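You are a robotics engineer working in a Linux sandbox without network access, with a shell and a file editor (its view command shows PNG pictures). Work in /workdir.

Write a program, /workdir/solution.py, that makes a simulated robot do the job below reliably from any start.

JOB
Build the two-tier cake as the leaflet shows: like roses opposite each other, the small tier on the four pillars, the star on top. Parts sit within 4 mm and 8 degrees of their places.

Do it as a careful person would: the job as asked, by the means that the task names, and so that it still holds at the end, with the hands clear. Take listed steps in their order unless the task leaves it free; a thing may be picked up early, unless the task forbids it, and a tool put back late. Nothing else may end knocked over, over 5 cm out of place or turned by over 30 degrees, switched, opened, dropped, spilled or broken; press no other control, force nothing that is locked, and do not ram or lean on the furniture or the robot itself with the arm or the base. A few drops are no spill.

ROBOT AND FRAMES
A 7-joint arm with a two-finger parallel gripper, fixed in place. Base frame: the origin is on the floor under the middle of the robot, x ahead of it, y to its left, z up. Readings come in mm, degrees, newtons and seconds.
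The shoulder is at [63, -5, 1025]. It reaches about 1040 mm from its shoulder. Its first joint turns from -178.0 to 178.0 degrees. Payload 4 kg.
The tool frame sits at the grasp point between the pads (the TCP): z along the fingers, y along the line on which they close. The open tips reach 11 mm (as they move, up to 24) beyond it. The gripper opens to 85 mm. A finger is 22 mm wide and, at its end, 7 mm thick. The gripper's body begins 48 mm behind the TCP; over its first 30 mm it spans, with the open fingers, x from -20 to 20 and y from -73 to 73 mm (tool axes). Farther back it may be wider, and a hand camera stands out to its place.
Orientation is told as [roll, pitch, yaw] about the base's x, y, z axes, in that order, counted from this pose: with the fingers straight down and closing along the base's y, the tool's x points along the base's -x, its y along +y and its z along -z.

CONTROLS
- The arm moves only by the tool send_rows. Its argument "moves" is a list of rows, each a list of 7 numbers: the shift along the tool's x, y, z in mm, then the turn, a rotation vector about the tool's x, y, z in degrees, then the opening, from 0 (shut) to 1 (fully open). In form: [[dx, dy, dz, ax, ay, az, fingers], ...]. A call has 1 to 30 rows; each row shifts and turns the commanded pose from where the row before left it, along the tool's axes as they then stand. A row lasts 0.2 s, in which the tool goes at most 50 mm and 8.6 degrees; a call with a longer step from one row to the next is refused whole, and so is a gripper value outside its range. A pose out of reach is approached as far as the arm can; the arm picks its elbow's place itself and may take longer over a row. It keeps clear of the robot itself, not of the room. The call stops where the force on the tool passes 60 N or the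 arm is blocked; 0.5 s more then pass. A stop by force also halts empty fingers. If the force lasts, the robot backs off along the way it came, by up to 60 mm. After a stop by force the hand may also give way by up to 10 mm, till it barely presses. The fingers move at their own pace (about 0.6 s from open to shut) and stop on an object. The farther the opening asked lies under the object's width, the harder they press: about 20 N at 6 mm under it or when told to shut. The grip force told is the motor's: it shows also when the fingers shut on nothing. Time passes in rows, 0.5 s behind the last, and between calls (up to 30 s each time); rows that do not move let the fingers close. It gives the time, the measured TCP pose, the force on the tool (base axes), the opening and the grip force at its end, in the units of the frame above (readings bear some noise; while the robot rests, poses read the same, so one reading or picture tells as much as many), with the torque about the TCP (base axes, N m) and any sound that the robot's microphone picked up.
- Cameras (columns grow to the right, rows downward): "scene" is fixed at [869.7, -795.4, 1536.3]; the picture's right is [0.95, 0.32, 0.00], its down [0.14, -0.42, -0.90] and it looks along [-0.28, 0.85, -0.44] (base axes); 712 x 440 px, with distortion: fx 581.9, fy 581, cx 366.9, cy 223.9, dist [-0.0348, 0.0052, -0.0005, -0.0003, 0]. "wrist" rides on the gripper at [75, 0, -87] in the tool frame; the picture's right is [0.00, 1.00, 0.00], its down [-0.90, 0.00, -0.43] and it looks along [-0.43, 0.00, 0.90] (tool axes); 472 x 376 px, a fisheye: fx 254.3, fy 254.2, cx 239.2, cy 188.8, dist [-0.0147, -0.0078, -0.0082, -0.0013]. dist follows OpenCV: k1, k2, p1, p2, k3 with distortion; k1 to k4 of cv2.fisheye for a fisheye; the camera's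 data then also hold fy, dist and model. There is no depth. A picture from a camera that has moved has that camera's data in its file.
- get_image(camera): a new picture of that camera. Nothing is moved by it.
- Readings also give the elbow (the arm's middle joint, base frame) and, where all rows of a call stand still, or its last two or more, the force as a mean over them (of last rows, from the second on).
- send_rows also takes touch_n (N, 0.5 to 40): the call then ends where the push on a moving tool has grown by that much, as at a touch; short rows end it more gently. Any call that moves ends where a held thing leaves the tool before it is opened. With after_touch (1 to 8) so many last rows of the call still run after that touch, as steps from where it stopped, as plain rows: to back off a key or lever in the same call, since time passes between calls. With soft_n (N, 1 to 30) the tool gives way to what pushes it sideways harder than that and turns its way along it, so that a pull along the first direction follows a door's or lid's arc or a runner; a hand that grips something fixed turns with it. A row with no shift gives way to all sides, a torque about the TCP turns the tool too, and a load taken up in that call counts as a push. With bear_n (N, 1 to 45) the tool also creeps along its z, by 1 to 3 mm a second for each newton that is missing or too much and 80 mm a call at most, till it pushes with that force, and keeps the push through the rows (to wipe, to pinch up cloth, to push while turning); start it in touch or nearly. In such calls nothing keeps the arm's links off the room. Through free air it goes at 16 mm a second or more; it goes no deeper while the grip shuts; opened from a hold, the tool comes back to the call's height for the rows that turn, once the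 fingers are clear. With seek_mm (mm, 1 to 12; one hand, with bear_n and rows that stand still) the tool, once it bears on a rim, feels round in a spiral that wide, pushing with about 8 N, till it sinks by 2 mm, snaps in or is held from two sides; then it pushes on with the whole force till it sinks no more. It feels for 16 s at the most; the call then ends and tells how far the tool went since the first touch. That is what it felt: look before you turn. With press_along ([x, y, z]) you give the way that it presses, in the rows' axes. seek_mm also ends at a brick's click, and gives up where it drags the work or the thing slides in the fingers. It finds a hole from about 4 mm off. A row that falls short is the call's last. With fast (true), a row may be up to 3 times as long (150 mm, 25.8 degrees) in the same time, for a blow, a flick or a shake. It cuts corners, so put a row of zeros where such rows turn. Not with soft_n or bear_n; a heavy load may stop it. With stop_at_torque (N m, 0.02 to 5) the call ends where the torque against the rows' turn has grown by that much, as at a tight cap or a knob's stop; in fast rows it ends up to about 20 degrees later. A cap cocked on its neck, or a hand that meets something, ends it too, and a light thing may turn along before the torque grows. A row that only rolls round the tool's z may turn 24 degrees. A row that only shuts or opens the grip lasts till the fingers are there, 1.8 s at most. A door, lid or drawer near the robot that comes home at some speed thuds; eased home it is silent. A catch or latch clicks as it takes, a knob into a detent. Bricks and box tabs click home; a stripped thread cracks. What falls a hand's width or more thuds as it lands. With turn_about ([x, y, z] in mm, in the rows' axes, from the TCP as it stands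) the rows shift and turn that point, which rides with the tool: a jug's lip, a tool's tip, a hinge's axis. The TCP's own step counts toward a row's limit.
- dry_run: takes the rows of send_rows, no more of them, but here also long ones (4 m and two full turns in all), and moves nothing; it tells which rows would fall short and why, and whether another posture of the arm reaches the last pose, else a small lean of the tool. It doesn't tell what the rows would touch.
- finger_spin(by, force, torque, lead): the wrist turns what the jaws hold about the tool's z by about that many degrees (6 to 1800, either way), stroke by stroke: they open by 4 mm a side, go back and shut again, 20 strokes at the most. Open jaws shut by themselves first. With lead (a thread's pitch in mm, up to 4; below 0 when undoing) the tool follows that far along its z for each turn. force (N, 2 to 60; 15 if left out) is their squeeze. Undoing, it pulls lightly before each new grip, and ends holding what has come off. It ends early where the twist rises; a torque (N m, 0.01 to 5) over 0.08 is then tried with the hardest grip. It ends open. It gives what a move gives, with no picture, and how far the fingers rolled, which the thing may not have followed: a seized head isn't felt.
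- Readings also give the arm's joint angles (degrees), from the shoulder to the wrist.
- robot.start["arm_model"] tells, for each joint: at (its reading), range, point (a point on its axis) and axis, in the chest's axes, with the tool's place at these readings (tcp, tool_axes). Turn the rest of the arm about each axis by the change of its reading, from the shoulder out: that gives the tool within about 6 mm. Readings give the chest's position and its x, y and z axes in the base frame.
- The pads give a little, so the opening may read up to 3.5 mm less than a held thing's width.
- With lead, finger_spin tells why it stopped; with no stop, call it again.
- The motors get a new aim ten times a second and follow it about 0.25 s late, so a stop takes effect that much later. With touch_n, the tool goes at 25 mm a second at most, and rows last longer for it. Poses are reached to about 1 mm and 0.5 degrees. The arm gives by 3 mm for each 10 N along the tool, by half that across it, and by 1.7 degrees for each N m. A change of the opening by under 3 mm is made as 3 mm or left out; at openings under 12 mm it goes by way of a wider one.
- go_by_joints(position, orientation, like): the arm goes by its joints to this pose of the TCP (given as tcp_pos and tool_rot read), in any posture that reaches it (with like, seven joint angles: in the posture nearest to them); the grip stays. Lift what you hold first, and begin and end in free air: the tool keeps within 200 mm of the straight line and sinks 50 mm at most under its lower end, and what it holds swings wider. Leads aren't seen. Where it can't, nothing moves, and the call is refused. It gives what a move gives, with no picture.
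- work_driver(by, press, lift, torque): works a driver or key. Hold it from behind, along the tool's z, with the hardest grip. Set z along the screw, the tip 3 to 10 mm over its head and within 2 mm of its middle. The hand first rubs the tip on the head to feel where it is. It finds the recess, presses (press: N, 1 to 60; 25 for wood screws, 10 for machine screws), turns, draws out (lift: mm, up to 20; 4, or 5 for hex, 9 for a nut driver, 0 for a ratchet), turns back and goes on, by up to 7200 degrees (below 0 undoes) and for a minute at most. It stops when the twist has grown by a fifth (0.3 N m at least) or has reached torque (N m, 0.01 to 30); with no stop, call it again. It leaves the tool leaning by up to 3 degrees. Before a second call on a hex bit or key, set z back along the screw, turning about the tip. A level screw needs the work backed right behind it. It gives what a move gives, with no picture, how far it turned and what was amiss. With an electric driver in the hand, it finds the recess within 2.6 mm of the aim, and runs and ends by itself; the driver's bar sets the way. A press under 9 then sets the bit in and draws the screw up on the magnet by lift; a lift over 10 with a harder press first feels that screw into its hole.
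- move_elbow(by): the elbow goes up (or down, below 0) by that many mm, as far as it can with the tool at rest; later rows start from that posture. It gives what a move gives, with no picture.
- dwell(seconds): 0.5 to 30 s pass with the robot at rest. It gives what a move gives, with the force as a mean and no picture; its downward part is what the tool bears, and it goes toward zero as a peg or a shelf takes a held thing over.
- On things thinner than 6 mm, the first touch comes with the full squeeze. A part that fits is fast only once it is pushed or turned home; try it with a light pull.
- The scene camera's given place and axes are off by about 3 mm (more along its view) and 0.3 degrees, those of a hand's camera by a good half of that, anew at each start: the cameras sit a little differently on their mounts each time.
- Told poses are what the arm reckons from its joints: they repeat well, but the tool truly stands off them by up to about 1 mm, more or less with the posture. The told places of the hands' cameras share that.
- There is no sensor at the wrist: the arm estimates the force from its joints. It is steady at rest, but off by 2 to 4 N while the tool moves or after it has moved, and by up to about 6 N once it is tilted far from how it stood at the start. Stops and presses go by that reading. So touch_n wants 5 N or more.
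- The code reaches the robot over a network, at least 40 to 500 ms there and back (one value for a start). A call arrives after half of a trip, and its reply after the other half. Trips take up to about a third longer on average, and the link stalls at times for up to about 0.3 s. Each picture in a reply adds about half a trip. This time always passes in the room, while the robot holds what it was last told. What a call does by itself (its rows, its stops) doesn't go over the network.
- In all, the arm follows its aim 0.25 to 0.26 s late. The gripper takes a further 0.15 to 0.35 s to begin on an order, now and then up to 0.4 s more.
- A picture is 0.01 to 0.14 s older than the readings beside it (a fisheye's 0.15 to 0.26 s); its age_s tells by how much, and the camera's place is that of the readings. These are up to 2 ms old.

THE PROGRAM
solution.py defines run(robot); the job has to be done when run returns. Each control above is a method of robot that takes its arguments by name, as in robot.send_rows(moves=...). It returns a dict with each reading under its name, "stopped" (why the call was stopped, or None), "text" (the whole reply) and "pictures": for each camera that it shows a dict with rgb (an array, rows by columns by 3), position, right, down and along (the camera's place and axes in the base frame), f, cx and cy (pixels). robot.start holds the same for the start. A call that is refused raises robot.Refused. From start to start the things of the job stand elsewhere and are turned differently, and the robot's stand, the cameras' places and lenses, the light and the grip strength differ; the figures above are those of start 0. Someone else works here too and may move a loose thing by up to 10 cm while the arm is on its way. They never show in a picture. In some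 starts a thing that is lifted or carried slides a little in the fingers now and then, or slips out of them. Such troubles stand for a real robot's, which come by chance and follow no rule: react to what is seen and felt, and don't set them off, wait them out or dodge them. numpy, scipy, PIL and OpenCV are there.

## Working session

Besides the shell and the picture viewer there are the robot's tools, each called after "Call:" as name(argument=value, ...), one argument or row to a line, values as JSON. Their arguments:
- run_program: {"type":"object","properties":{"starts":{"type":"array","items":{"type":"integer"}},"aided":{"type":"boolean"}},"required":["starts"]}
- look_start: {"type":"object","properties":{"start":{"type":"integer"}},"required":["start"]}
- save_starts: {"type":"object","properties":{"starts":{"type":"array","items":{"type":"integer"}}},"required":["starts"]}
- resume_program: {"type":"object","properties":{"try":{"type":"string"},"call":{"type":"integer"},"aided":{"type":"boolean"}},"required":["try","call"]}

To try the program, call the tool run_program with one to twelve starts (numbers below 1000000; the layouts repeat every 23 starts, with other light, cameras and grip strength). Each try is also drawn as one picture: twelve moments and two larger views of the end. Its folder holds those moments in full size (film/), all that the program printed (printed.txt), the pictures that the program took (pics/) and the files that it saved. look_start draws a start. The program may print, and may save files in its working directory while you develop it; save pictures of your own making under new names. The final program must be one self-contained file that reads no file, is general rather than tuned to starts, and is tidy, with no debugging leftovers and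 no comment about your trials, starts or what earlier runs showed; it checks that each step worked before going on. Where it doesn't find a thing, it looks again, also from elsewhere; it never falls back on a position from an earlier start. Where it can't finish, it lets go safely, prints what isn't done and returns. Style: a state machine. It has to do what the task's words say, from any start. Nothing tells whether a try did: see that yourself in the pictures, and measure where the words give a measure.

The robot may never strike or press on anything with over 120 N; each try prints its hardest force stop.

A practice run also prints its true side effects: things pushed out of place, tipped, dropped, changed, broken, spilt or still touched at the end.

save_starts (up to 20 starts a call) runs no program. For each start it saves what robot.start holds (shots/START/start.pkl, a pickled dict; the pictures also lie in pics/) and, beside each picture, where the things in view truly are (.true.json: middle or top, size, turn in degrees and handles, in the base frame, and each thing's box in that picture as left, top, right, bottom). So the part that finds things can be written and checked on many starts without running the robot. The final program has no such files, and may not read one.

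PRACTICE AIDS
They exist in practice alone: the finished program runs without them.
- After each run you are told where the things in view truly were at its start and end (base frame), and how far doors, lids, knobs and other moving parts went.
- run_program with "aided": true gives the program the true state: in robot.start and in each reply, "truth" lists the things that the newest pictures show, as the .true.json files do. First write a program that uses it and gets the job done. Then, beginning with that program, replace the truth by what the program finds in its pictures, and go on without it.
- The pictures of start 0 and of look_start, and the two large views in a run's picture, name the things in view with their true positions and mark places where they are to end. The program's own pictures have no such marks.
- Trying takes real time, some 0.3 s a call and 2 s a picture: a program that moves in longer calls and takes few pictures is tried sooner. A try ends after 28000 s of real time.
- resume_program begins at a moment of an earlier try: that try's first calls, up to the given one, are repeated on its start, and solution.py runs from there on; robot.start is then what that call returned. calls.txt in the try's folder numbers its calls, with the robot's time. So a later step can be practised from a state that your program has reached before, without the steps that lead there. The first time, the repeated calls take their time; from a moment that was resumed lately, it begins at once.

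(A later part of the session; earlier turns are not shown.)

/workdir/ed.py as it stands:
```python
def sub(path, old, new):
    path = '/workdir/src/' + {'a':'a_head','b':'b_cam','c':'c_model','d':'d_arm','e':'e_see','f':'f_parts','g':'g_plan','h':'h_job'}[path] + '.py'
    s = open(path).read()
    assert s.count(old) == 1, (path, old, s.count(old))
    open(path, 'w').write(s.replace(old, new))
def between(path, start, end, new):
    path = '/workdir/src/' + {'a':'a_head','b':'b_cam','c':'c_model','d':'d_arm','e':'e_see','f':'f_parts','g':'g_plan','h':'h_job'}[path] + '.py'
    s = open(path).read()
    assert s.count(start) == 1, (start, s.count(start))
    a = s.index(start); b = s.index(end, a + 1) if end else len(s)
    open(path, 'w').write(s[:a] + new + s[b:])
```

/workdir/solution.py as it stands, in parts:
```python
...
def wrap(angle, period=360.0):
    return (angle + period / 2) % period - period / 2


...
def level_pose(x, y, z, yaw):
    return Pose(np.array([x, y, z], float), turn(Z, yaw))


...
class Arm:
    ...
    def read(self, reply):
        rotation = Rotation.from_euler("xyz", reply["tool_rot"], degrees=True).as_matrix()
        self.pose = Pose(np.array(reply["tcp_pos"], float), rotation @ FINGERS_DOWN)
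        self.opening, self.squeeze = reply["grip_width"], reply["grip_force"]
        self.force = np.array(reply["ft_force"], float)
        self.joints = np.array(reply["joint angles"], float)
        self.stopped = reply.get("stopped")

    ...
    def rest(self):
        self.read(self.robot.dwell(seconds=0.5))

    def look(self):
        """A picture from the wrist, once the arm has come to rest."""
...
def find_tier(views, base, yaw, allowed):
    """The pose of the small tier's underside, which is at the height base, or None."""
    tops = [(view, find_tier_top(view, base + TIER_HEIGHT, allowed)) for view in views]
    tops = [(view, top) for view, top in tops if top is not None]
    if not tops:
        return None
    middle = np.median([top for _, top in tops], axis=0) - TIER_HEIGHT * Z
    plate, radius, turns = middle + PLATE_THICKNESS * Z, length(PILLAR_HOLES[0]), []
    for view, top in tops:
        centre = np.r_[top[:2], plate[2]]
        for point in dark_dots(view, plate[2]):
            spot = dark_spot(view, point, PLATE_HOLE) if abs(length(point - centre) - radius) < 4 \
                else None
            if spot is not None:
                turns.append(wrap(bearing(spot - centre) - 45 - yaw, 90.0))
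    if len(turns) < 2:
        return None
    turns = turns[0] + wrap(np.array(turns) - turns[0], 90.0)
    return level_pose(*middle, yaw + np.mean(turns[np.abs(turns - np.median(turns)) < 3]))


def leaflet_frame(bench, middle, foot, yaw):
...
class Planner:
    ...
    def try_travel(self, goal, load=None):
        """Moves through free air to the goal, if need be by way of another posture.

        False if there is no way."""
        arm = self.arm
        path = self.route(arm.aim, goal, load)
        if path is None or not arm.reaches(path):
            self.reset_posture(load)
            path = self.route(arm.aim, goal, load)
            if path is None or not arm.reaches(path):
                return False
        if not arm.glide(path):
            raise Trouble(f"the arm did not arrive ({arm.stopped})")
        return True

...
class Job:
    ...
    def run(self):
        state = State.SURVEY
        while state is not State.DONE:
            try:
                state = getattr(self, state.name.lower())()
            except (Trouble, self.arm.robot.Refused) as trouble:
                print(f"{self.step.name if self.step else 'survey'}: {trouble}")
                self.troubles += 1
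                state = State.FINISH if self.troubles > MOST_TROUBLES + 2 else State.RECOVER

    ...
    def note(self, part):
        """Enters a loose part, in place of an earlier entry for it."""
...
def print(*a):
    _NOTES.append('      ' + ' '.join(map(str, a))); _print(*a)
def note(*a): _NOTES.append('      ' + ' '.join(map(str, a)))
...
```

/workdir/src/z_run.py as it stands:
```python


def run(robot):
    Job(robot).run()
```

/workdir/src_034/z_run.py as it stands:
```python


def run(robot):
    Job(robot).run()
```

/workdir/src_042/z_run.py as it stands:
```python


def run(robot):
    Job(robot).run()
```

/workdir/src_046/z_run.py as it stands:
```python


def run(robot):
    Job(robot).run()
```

```bash
cd /workdir; cat src/f_parts.py
```

```text
# --------------------------------------------------------------------------------------
# Finding the roses
# --------------------------------------------------------------------------------------
def tint(view, colour):
    """How much of the colour each pixel has; 0 where it is merely tinged."""
    if colour not in view.tints:
        r, g, b = np.moveaxis(view.rgb, -1, 0)
        amount, least = {"pink": (np.minimum(r - g, r + 2 * b - 3 * g), 0.07),
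                         "yellow": (np.minimum(np.minimum(r, g) - b, 5 * g - 2 * r - 3 * b), 0.13),
                         "green": (g - np.maximum(r, b), 0.035)}[colour]
        purity = amount / (view.rgb.max(-1) + 25)
        view.tints[colour] = amount * np.clip(purity / least - 0.9, 0, 1).astype(np.float32)
    return view.tints[colour]


def facing(view, point):
    """A frame at the point whose z runs along the line of sight."""
    return Pose(point, axes(point - view.eye, view.pose.R[:, 0]))


def head_at(view, colour, point):
    """The middle of the rose head that shows near the point, as far away as that, or None."""
    points, amount, _ = top_view(view, facing(view, point), 30, 1.0, tint(view, colour))
    off = length(points - point)
    level = np.percentile(amount[off < 12], 85)
    if level < 15:
        return None
    evidence, radii = np.clip(amount / level, 0, 1) ** 0.4, np.hypot(*np.mgrid[-19:20, -19:20])
    inside, outside = (cv2.filter2D(evidence, -1, shape / shape.sum()) for shape in (
        np.clip(ROSE_RADIUS + 0.5 - radii, 0, 1), (radii > ROSE_RADIUS + 1.5) & (radii < 19)))
    scores = np.where(off < 11, cv2.GaussianBlur(inside - outside, (0, 0), 1.0), -1)
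    best = scores > scores.max() - 0.02
    whole = inside[best].mean() > 0.55 and outside[best].mean() < 0.35
    return points[best].mean(0) if whole else None


def head_rays(view, colour):
    """Lines of sight to the patches of that colour."""
    smooth = cv2.GaussianBlur(tint(view, colour), (0, 0), 3.0) * view.unhidden
    peaks = (smooth == cv2.dilate(smooth, np.ones((15, 15), np.uint8))) & (smooth > 18)
    pixels = np.argwhere(peaks)[np.argsort(-smooth[peaks])[:14], ::-1]
    return view.ray(pixels.astype(float))


def locate_head(views, colour, point):
    """The head near the point from all views that show it: (place, those views), or None."""
    for _ in range(2):
        spots = [(view, head_at(view, colour, point)) for view in views
                 if view.scale(point) > 0.5 and view.sees(facing(view, point).apply(ring(12, 8))).all()]
        looked = len(spots)
        spots = [(view, unit(spot - view.eye)) for view, spot in spots if spot is not None]
        while True:
            if len(spots) < max(2, looked / 2):
                return None
            eyes, rays = np.array([view.eye for view, _ in spots]), np.array([r for _, r in spots])
            point, miss = intersect(eyes, rays)
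            if miss < 4.5:
                break
            spots.pop(int(length(np.cross(rays, point - eyes)).argmax()))
        if angle_between(rays[:, None], rays[None]).max() < 12:
            return None
    return point, [view for view, _ in spots]


def find_heads(views, colour, plausible):
    """The places of the rose heads of that colour, the best seen first.

    plausible(place, slack) tells whether a head could be that near to the place."""
    sights = [(view, head_rays(view, colour)) for view in views]
    tried, heads = [], []
    for (one, rays_one), (other, rays_other) in itertools.combinations(sights, 2):
        for rays in itertools.product(rays_one, rays_other):
            point, miss = intersect([one.eye, other.eye], rays)
            if miss > 5 or not plausible(point, 25.0) or any(length(point - p) < 9 for p in tried):
                continue
            tried.append(point)
            found = locate_head(views, colour, point)
            if found and plausible(found[0], 2.0):
                heads.append(found)
                tried.append(found[0])
    result = []
    for place, _ in sorted(heads, key=lambda head: -len(head[1])):
        if all(length(place - other) > 18 for other in result):
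            result.append(place)
    return result


def stem_axis(views, head, allowed):
    """The allowed direction from the head's middle to the stem's tip; None if no stem shows."""
    along = np.arange(14.0, ROSE_TIP + 8, 2.0)
    weights = np.where(along < ROSE_TIP - 3, 1.0, np.where(along > ROSE_TIP + 1, -1.5, 0.0))
    greens = [cv2.GaussianBlur(tint(view, "green"), (0, 0), 1.2 * view.scale(head))
              for view in views]

    def scores(directions):
        points = head + directions[:, None] * along[:, None]
        total = sum(view.sample(green, points) @ weights / (weights > 0).sum()
                    for view, green in zip(views, greens))
        return np.where(allowed(directions), total / len(views), -99)

    rises = np.linspace(-1, 1, 2000)
    directions = heading(np.arange(2000) * 137.508) * np.sqrt(1 - rises ** 2)[:, None] \
        + rises[:, None] * Z
    best = directions[scores(directions).argmax()]
    grid = flat(list(itertools.product(np.linspace(-0.12, 0.12, 17), repeat=2)))
    directions = unit(best + grid @ axes(best, np.array([0.6, 0.8, 0.1])).T)
    values = scores(directions)
    return directions[values.argmax()] if values.max() > 4 else None


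def stem_marks(view, rose):
    """Lines of sight to the stem's middle near the guess, and to its tip (or None)."""
    sight = unit(rose.p - view.eye)
    slant = length(np.cross(sight, rose.axis))
    across, green = unit(np.cross(sight, rose.axis)), tint(view, "green")
    clear = (ROSE_RADIUS + 3) / max(slant, 0.01) if dot(sight, rose.axis) > -0.3 else 17.0
    offsets, marks, levels = np.arange(-8, 8.1, 0.4), [], []
    for along in np.arange(clear, ROSE_TIP - 3, 2.0):
        points = rose.p + along * rose.axis + offsets[:, None] * across
        amount = view.sample(green, points)
        labels = ndimage.label(amount > 0.6 * amount.max())[0]
        run = labels == labels[amount.argmax()]
        if amount.max() > 8 and not run[0] and not run[-1] and run.sum() < 20:
            marks.append(points[run].mean(0))
            levels.append(amount.max())
    marks = [mark for mark, level in zip(marks, levels) if level > 0.5 * np.median(levels)]
    if len(marks) < 2:
        return [], None
    onward = unit(marks[-1] - marks[0]) if len(marks) > 4 else rose.axis
    points = np.mean(marks[-3:], axis=0) + np.arange(0, 24, 0.25)[:, None] * onward
    fades = view.sample(green, points) < 0.35 * np.median(levels)
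    tip = points[fades.argmax()] if fades.any() and view.sees(points[fades.argmax()]) else None
    return unit(np.array(marks) - view.eye), None if tip is None else unit(tip - view.eye)


def stem_misses(rose, eye, stem, tip):
    """How far the rose's stem and tip lie off these lines of sight, in units of their doubt."""
    if len(stem):
        yield stem @ unit(np.cross(rose.p - eye, rose.axis)) * length(rose.p - eye) / 0.5
    if tip is not None:
        yield np.cross(tip, rose.apply((ROSE_TIP - 0.5) * Z) - eye) / 0.4


def moved(part, change):
    """The part shifted by change[:3] and turned about its own axes by change[3:]."""
    swing = Rotation.from_rotvec([*change, 0][3:6], degrees=True).as_matrix()
    return Pose(part.p + change[:3], part.R @ swing)


def fit_rose(views, colour, guess, doubt):
    """The rose's pose from its head and stem; doubt is the guess's, in mm and degrees.

    Returns the pose and the number of views that show the tip."""
    rose, change = guess, np.zeros(5)
    for _ in range(3):
        sights = []
        for view in views:
            head = head_at(view, colour, rose.p + ROSE_MIDDLE * rose.axis)
            if head is not None:
                sights.append((view.eye, unit(head - view.eye), *stem_marks(view, rose)))
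        if not sights:
            return None, 0

        def misses(values):
            pose, parts = moved(guess, values), [values / doubt]
            for eye, head, stem, tip in sights:
                parts += [np.cross(head, pose.apply(ROSE_MIDDLE * Z) - eye) / 1.3,
                          *stem_misses(pose, eye, stem, tip)]
            return np.concatenate(parts)

        change = least_squares(misses, change, loss="soft_l1", f_scale=2.0).x
        rose = moved(guess, change)
    return rose, sum(tip is not None for *_, tip in sights)


def along_axis(point, axis):
    """A pose with that origin and z axis, its x axis as high as can be."""
    return Pose(point, axes(axis, Z + 0.01 * X))


def lying_rose(views, colour, head, floors):
    """The pose of the rose with that head over one of the floors; None if no stem shows."""
    axis = stem_axis(views, head, lambda ways: head[2] + ROSE_TIP * ways[:, 2] > min(floors) - 2)
    if axis is None:
        return None
    doubt = np.array([20.0, 20.0, 20.0, 30.0, 30.0])
    for floor in floors:
        if abs(head[2] - floor - ROSE_RADIUS - 1.5) < 5 and abs(axis[2]) < 0.6:
            head, doubt[2] = np.r_[head[:2], floor + ROSE_RADIUS + 0.3], 0.15
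    rose, tips = fit_rose(views, colour, along_axis(head, axis), doubt)
    return along_axis(rose.p, rose.axis) if tips else None


def stem_root(view, rose, mark):
    """The line of sight to where the stem, followed back from a mark on it, meets the head."""
    points = (view.eye + mark * length(rose.apply(25 * Z) - view.eye)
              - np.arange(0, 24, 0.25)[:, None] * rose.axis)
    amounts = view.sample(tint(view, "green"), points)
    return unit(points[(amounts < 0.4 * amounts[0]).argmax()] - view.eye)


def held_rose(view, guess):
    """The pose of the rose in the hand, from its stem alone; None if the tip does not show."""
    axis = stem_axis([view], guess.p, lambda ways: angle_between(ways, guess.axis) < 35)
    if axis is None:
        return None
    eye, rose = view.eye, Pose(guess.p, axes(axis, guess.R[:, 0]))
    stem, tip = stem_marks(view, rose)
    if tip is None:
        return None
    root = stem_root(view, rose, stem[len(stem) // 2])

    def misses(values):
        pose = moved(guess, values)
        rim = pose.apply((ROSE_BASE - 0.5) * Z) + ROSE_RADIUS * axes(pose.axis, eye - pose.p)[:, 0]
        return np.concatenate([values / [2, 2, 2, 15, 15], np.cross(root, rim - eye) / 0.5,
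                               *stem_misses(pose, eye, stem, tip)])

    return moved(guess, least_squares(misses, np.zeros(5), loss="soft_l1", f_scale=2.0).x)


def standing_rose(views, colour, seat):
    """The pose of the rose that stands in its hole, at its seat or higher; or None."""
    middle = seat.apply(ROSE_MIDDLE * Z)
    heads = [(view, head_at(view, colour, middle + 3 * Z)) for view in views
             if view.sees(facing(view, middle).apply(ring(10, 8))).all()]
    sights = [(view.eye, unit(head - view.eye)) for view, head in heads if head is not None]
    if not sights:
        return None
    point = intersect(*zip(*sights, (middle, Z)))[0]
    return seat.shifted((point - middle) * Z)


def stem_area(view, rose):
    """How many square mm of the held rose's stem show."""
    points, amount, _ = top_view(view, facing(view, rose.apply(20 * Z)), 24, 0.5, tint(view, "green"))
    amount = amount[np.abs((points - rose.p) @ view.tool.R[:, 1]) < 9]
    return np.sum(amount > max(0.35 * amount.max(), 2)) / 4


# --------------------------------------------------------------------------------------
# Finding the pillars and the star
# --------------------------------------------------------------------------------------
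def held_tip(view, kind, guess, hole, icing):
    """The line of sight to a held pillar's or star's tip near the hole, or None.

    icing is the middle and the radius of the plain ground against which it may show."""
    tip, radius = guess.apply(kind.tip * Z), kind.pieces[-1][2]
    sight = unit(tip - view.eye)
    across = unit(np.cross(sight, guess.axis))
    onward, steps, offsets = np.cross(across, sight), np.arange(-26, 20, 0.25), np.arange(-14, 14.1, 0.25)
    points = tip + steps[:, None, None] * onward + offsets[:, None] * across
    colours = np.log(view.sample(view.rgb, points) + 10)
    ground = view.on_plane(view.project(points), hole)
    flanks, middle = (-int(4 * radius + 10), int(4 * radius + 10)), np.abs(offsets) < 5
    plain = view.sees(points) & (length(ground - icing[0]) < icing[1])
    plain = plain[:, np.abs(offsets) < radius + 4].all(1)
    contrast = np.minimum(*(length(colours - np.roll(colours, flank, 1)) for flank in flanks))
    contrast = ndimage.uniform_filter(contrast, (1, 7)) * middle * (length(ground - hole) > radius + 3.5)
    profile = contrast.max(1)
    ending = (ndimage.uniform_filter1d(profile.clip(0, 0.2) * plain, 20, origin=9)
              - 2 * ndimage.uniform_filter1d(np.where(plain, profile.clip(0, 0.2), 0.2), 16, origin=-8))
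    row = 44 + ending[44:-16].argmax()
    if ending[row] < 0.02:
        return None
    row -= (profile[row:row - 12:-1] > 0.5 * np.median(profile[row - 16:row])).argmax()
    column = int(round(ndimage.center_of_mass(contrast[row - 16:row - 4] ** 2)[1]))
    edges = np.sqrt(length(np.gradient(colours[row - 28:row - 8].mean(0), axis=0)))
    pairs = np.max([np.roll(edges, half) + np.roll(edges, -half)
                    for half in range(int(3.0 * radius), int(4.2 * radius) + 1)], axis=0)
    column += pairs[column - 10:column + 11].argmax() - 10
    return unit(points[row, column] - 0.7 * (radius - 2.5) * onward - view.eye)


def swung_to(part, kind, eye, ray):
    """The part turned about its origin so that its tip lies on that line of sight, if any."""
    if ray is None:
        return None
    nearest = eye + ray * dot(part.p - eye, ray)
    beyond = np.sqrt(max(kind.tip ** 2 - length(nearest - part.p) ** 2, 0))
    return Pose(part.p, axes(nearest + beyond * ray - part.p, part.R[:, 0]))


# --------------------------------------------------------------------------------------
# Fitting the outline of the small tier and of the standing pillars
# --------------------------------------------------------------------------------------
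def lathed(*pieces, at=np.zeros(3)):
    """A shape of round pieces (start, end, radius) along z."""
    return [Cylinder(at, Z, radius, start, end) for start, end, radius in pieces]


TIER_SHAPE = lathed((0, PLATE_THICKNESS, PLATE_RADIUS), (8, 22.5, TIER_RADIUS + 0.4),
                    (22.5, TIER_HEIGHT, TIER_RADIUS))
STAR_SHAPE = [FlatStar()] + lathed((STAR_NOTCH, STAR_TIP - 6, 2.5))
PILLAR_SHAPE = lathed((-22, PILLAR_CAP, 4), (PILLAR_CAP, -7, PILLAR_RADIUS), (-5, 29, 9),
                      (31, PILLAR_BASE, PILLAR_RADIUS), (PILLAR_BASE, PILLAR_TIP - 10, 5.5))
PILLARS_SHAPE = [piece for hole in flat(PILLAR_HOLES)
                 for piece in lathed((7, 41, 9), (43, 48, PILLAR_RADIUS), (48, 54, 4), at=hole)]


def outline(eye, shape):
    """Points on the edges that the shape shows to the eye, and the way each edge runs."""
    points, ways = np.swapaxes([edge for piece in shape for edge in piece.edges(eye)], 0, 1)
    rays = points[:, None] + unit(eye - points)[:, None] * np.geomspace(1, 130, 40)[:, None]
    free = np.min([piece.distance(rays).min(1) for piece in shape], axis=0) > -0.3
    return points[free], ways[free]


def edge_strength(view, pixels, normals):
    """From 0 to 1: how clearly an edge with that normal runs through each pixel."""
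    image = cv2.GaussianBlur(np.sqrt(view.rgb), (0, 0), 0.8)
    pixels = pixels.astype(np.float32)
    dy, dx = (cv2.remap(slope, pixels, None, cv2.INTER_LINEAR) for slope in np.gradient(image, axis=(0, 1)))
    nx, ny = normals[:, 0, None, None], normals[:, 1, None, None]
    strength = np.maximum(length(dx * nx + dy * ny) - length(dy * nx - dx * ny), 0)
    return strength / (strength + 0.5) * cv2.remap(view.unhidden, pixels, None, cv2.INTER_LINEAR)


def fit_outline(views, shape, guess, doubt, pinch=None, floor=0.0):
    """The pose near the guess at which the shape's edges show best, and how well they do.

    doubt tells how far off the guess may be along its axes and about them. pinch is the pose of
    a tool that holds a soft thing: it gives along the tool's y. What is under floor is hidden."""
    pivot = Pose(np.zeros(3) if pinch is None else guess.local(pinch.apply(24 * Z)), np.eye(3))
    doubt = np.r_[doubt, 1e-3 if pinch is None else 4.0]

    def posed(change):
        return guess.times(moved(pivot, change)).times(pivot.inverse())

    def placed(points, change):
        points = posed(change).apply(points)
        if pinch is None:
            return points
        across = pinch.R[:, 1] * np.sign(pinch.R[2, 1])
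        across = unit(across + posed(change).axis)
        return points - (0.19 + change[6] / 100) * np.outer((points - pinch.p) @ across, across)

    random, change, steps = np.random.default_rng(0), np.zeros(7), np.arange(-80, 81) / 4
    for spread in (1.0, 0.5, 0.2):
        strengths, slopes = [], []
        for view in views:
            points, ways = outline(posed(change).local(view.eye), shape)
            shown = view.sees(placed(points, change)) & (placed(points, change)[:, 2] > floor)
            points, ways = points[shown], ways[shown]
            if len(points) < 20:
                continue
            pixels = view.project(placed(points, change))
            normals = unit(view.project(placed(points + 0.1 * ways, change)) - pixels)[:, ::-1] * [1, -1]
            strengths.append(edge_strength(view, pixels[:, None] + steps[:, None] * normals[:, None], normals))
            slopes.append(np.column_stack([dot(view.project(placed(points, change + step)) - pixels, normals)
                                           for step in np.eye(7) * 0.1]) / 0.1)
        if not strengths:
            return guess, 0.0
        strengths, slopes, centre = np.vstack(strengths), np.vstack(slopes), change
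        trials = np.vstack([centre, centre + spread * doubt * random.normal(size=(12000, 7))])
        for _ in range(12):
            columns = np.clip(((trials - centre) @ slopes.T - steps[0]) * 4, 0, len(steps) - 1).round()
            scores = strengths[np.arange(len(slopes)), columns.astype(int)].mean(1)
            order = np.argsort(0.003 * ((trials / doubt) ** 2).sum(1) - scores)
            change, score, best = trials[order[0]], scores[order[0]], trials[order[:60]]
            mates = random.integers(len(best), size=(3, 1200))
            trials = np.vstack([best, best[mates[0]] + 0.4 * (best[mates[1]] - best[mates[2]])])
    return posed(change), score
```

```bash
cd /workdir; cat mk.sh; cat > e1.py <<'E'
from ed import *
sub('h','''        arm = self.arm
        arm.look()
        if self.step is None:''','''        arm = self.arm
        arm.rest()
        if self.step is None:''')
sub('e','''    if len(turns) < 2:
        return None
    turns = turns[0] + wrap(np.array(turns) - turns[0], 90.0)
    return level_pose(*middle, yaw + np.mean(turns[np.abs(turns - np.median(turns)) < 3]))
''','''    if len(turns) < 2:
        return None
    turns = turns[0] + wrap(np.array(turns) - turns[0], 90.0)
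    agreed = turns[np.abs(turns - np.median(turns)) < 3]
    return level_pose(*middle, yaw + agreed.mean()) if len(agreed) > 1 else None
''')
sub('h','''except (Trouble, self.arm.robot.Refused) as trouble:
                print(f"{self.step''','''except (Trouble, ValueError, self.arm.robot.Refused) as trouble:
                print(f"{self.step''')
E
python3 e1.py; cat > mkfinal.sh <<'E'
#!/bin/bash
cd /workdir; cat src/[a-w]_*.py src/z_run.py | grep -v '^ *note(' > solution.py; python3 -m py_compile solution.py
E
chmod +x mkfinal.sh; ./mkfinal.sh; awk 'length>100{print FILENAME":"FNR": "length}' solution.py | wc -l; python3 - <<'E'
import ast,re
s=open('/workdir/solution.py').read(); t=ast.parse(s)
names=set()
for n in ast.walk(t):
    if isinstance(n,(ast.FunctionDef,ast.ClassDef)): names.add(n.name)
for n in t.body:
    if isinstance(n,ast.Assign):
        for m in ast.walk(n.targets[0]):
            if isinstance(m,ast.Name): names.add(m.id)
print([n for n in names if len(re.findall(r'\b'+n+r'\b',s))<2])
for f in ast.walk(t):
    if isinstance(f,ast.FunctionDef):
        st={m.id for m in ast.walk(f) if isinstance(m,ast.Name) and isinstance(m.ctx,ast.Store)}|{a.arg for a in f.args.args}
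        ld={m.id for m in ast.walk(f) if isinstance(m,ast.Name) and isinstance(m.ctx,ast.Load)}
        u=[x for x in st-ld if not x.startswith('_') and x!='self']
        if u: print(f.name,u)
E
grep -n "self\.[a-z_]* *=" solution.py | head -0; awk 'length>100{print FILENAME":"FNR": "$0}' src/*.py | grep -v " note(" | cut -c1-170
```

```text
#!/bin/bash
# usage: mk.sh [extra files]  -> solution.py (and lib.py for offline use)
cd /workdir; cat src/[a-w]_*.py > lib.py; cat lib.py "$@" > solution.py; python3 -m py_compile solution.py
48
['set_tier', 'nudge_tier', 'lift_tier', 'pick', 'choose', 'reach_tier', 'check_tier', 'check', 'finish', 'recover']
find_rack ['back']
src/c_model.py:178:             joints[..., 3] - 10, joints[..., 5] - 8, from_mast / 3, from_base / 3], -1)], -1) - self.spare
src/d_arm.py:90:             self.read(self.robot.go_by_joints(position=goal.p.tolist(), like=[float(v) for v in like],
src/e_see.py:254:                                                 for up in range(10, 200, 8)])) for across in (-5, 5))
src/f_parts.py:49:                  if view.scale(point) > 0.5 and view.sees(facing(view, point).apply(ring(12, 8))).all()]
src/f_parts.py:236:     points, amount, _ = top_view(view, facing(view, rose.apply(20 * Z)), 24, 0.5, tint(view, "green"))
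src/f_parts.py:251:     onward, steps, offsets = np.cross(across, sight), np.arange(-26, 20, 0.25), np.arange(-14, 14.1, 0.25)
src/f_parts.py:259:     contrast = ndimage.uniform_filter(contrast, (1, 7)) * middle * (length(ground - hole) > radius + 3.5)
src/f_parts.py:262:               - 2 * ndimage.uniform_filter1d(np.where(plain, profile.clip(0, 0.2), 0.2), 16, origin=-8))
src/f_parts.py:313:     dy, dx = (cv2.remap(slope, pixels, None, cv2.INTER_LINEAR) for slope in np.gradient(image, axis=(0, 1)))
src/f_parts.py:348:             normals = unit(view.project(placed(points + 0.1 * ways, change)) - pixels)[:, ::-1] * [1, -1]
src/f_parts.py:349:             strengths.append(edge_strength(view, pixels[:, None] + steps[:, None] * normals[:, None], normals))
src/f_parts.py:350:             slopes.append(np.column_stack([dot(view.project(placed(points, change + step)) - pixels, normals)
src/f_parts.py:357:             columns = np.clip(((trials - centre) @ slopes.T - steps[0]) * 4, 0, len(steps) - 1).round()
src/g_plan.py:21: ROSE = Kind([(ROSE_TOP, ROSE_BASE, ROSE_RADIUS), (ROSE_BASE, ROSE_TIP, 2.5)], None, RACK_ROSE_SOCKETS)
src/g_plan.py:58:     STAR: loads(STAR, STAR_THICKNESS, {0: 0.0, 12: 0.7, 24: 1.5, 36: 2.5}, {16: 0.0, 6: 0.6, -4: 1.4}),
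src/g_plan.py:66:     + [load for skew, width, depth, cost in ((25, 27, 19, 2.1), (45, 27, 19, 2.6), (70, 23, 28, 7.5),
src/g_plan.py:110:                     - finger_tip(opening) * forward + opening / 2 * up, axes(forward, self.side * left))
src/g_plan.py:116:         return Load(TIER, tool.inverse().times(self.tipped(tier, droop)), WEDGE_GAP, RELEASE[0], 0.0)
src/g_plan.py:354:         options = [[grasp.shifted(share * way) for way in (-APPROACH * grasp.axis, lift(grasp, load))
src/g_plan.py:366:         """(cost, pose) for the poses in which the part could lie free, the best to take it from first."""
src/g_plan.py:384:         tools, costs = self.pick_options(name, [part for _, part in places], load._replace(cost=0.0),
src/g_plan.py:401:                 best = min(best, (costs.min() + onward(load.squared()), grasps[costs.argmin()], load),
src/g_plan.py:434:         strokes = shift + np.outer(clearance(self.things[name], places, rotations, hand_spheres(0)), way)
src/g_plan.py:439:                          + [self.kinematics.margins(stages[index][0], rotations) for index in (2, 6)])
src/g_plan.py:450:                 trials = random.uniform((25, -7, 6, -50, -50, 0), (60, 7, 14, 50, 50, 360), (300, 6))
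src/g_plan.py:465:             offsets = np.hstack([4 * t * (1 - t) ** 3, 6 * (t - t * t) ** 2, 4 * t ** 3 * (1 - t)]) @ bends
src/g_plan.py:467:             rotations = turn(Z, offsets[:, 3]) @ start.R @ Rotation.from_rotvec(t * whole).as_matrix()
src/g_plan.py:468:             path, margins = list(map(Pose, places, rotations)), kinematics.margins(places, rotations)
src/g_plan.py:470:             cost = (np.mean(np.logaddexp(0, 4 - margins) ** 2) + np.mean(np.logaddexp(0, 2 - spare) ** 2)
src/g_plan.py:478:             trials = [middle] + list(middle + spread * 0.85 ** round_ * random.normal(size=(24, 3, 4)))
src/g_plan.py:494:                 tolls[alive] += np.where(gaps > 1.5, weight * np.exp(-np.maximum(gaps, 0) / 3), np.inf)
src/g_plan.py:514:         costs += length(stacked(poses)[0] - tool.p) / 200 + 9 * (self.gaps(poses, FULL_OPENING) < 50)
src/g_plan.py:564:             mark = np.array([wedge.angle / 5, wedge.offset / 12, wedge.side, kinematics.behind * 2, goal.yaw])
src/h_job.py:6: State = enum.Enum("State", "SURVEY CHOOSE FIND PICK PUSH LAY INSERT CHECK REACH_TIER LIFT_TIER SET_TIER "
src/h_job.py:72:         return COUNTER_END < x < 440 and COUNTER_FRONT - slack < y < 330 and abs(z - 62) < 60 + slack
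src/h_job.py:129:             if kind is ROSE and len(steep) > 1 and not any(self.rose_shows(name, view) for view in steep):
src/h_job.py:202:                                              (230, 42, 0, 0), (250, 35, -60, -50), (250, 35, 60, 50)):
src/h_job.py:207:             if np.isfinite(planner.costs([[pose]], arm.opening, 5, 6)[0]) and planner.try_travel(pose):
src/h_job.py:310:         self.stroke = self.planner.plan_push(self.target, pose) if lying and self.layings < 4 else None
src/h_job.py:332:         """Whether the view bears out the part's pose. A pillar or star that is gone is forgotten."""
src/h_job.py:336:         score = fit_outline([view], part.kind.shape, part.pose, (2, 2, 0.5, 1.5, 1.5, 3), floor=socket[2])[1]
src/h_job.py:453:         part, score = fit_outline(views, kind.shape, seat, (1, 1, 6, 1.5, 1.5, 6 if kind is STAR else 0.1),
src/h_job.py:486:         path = self.planner.level_route(kinematics, arm.aim, Pose(*kinematics.tools(joints)), arm.opening)
src/h_job.py:523:             onward += carry.way_over[::4] + [carry.wedge.tool(carry.seat, *RELEASE), carry.way_out[0]]
src/h_job.py:558:         if score < max(0.46 - 0.05 * self.troubles, CLEAR_OUTLINE) or length(seen.p - self.tier.p) > 6:
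src/h_job.py:561:         entry = carry.wedge.tool(self.tier, *WEDGE_STAGES[0]).shifted(-1.5 * carry.wedge.way(self.tier))
src/h_job.py:638:         if length(tier.p - seat.p) > 3.5 or tier.p[2] > seat.p[2] + 2.2 or angle_between(tier.axis, Z) > 2.2:
src/h_job.py:691:             if self.places is None and (self.attempts < MOST_ATTEMPTS or self.load.kind not in TO_LAY):
```

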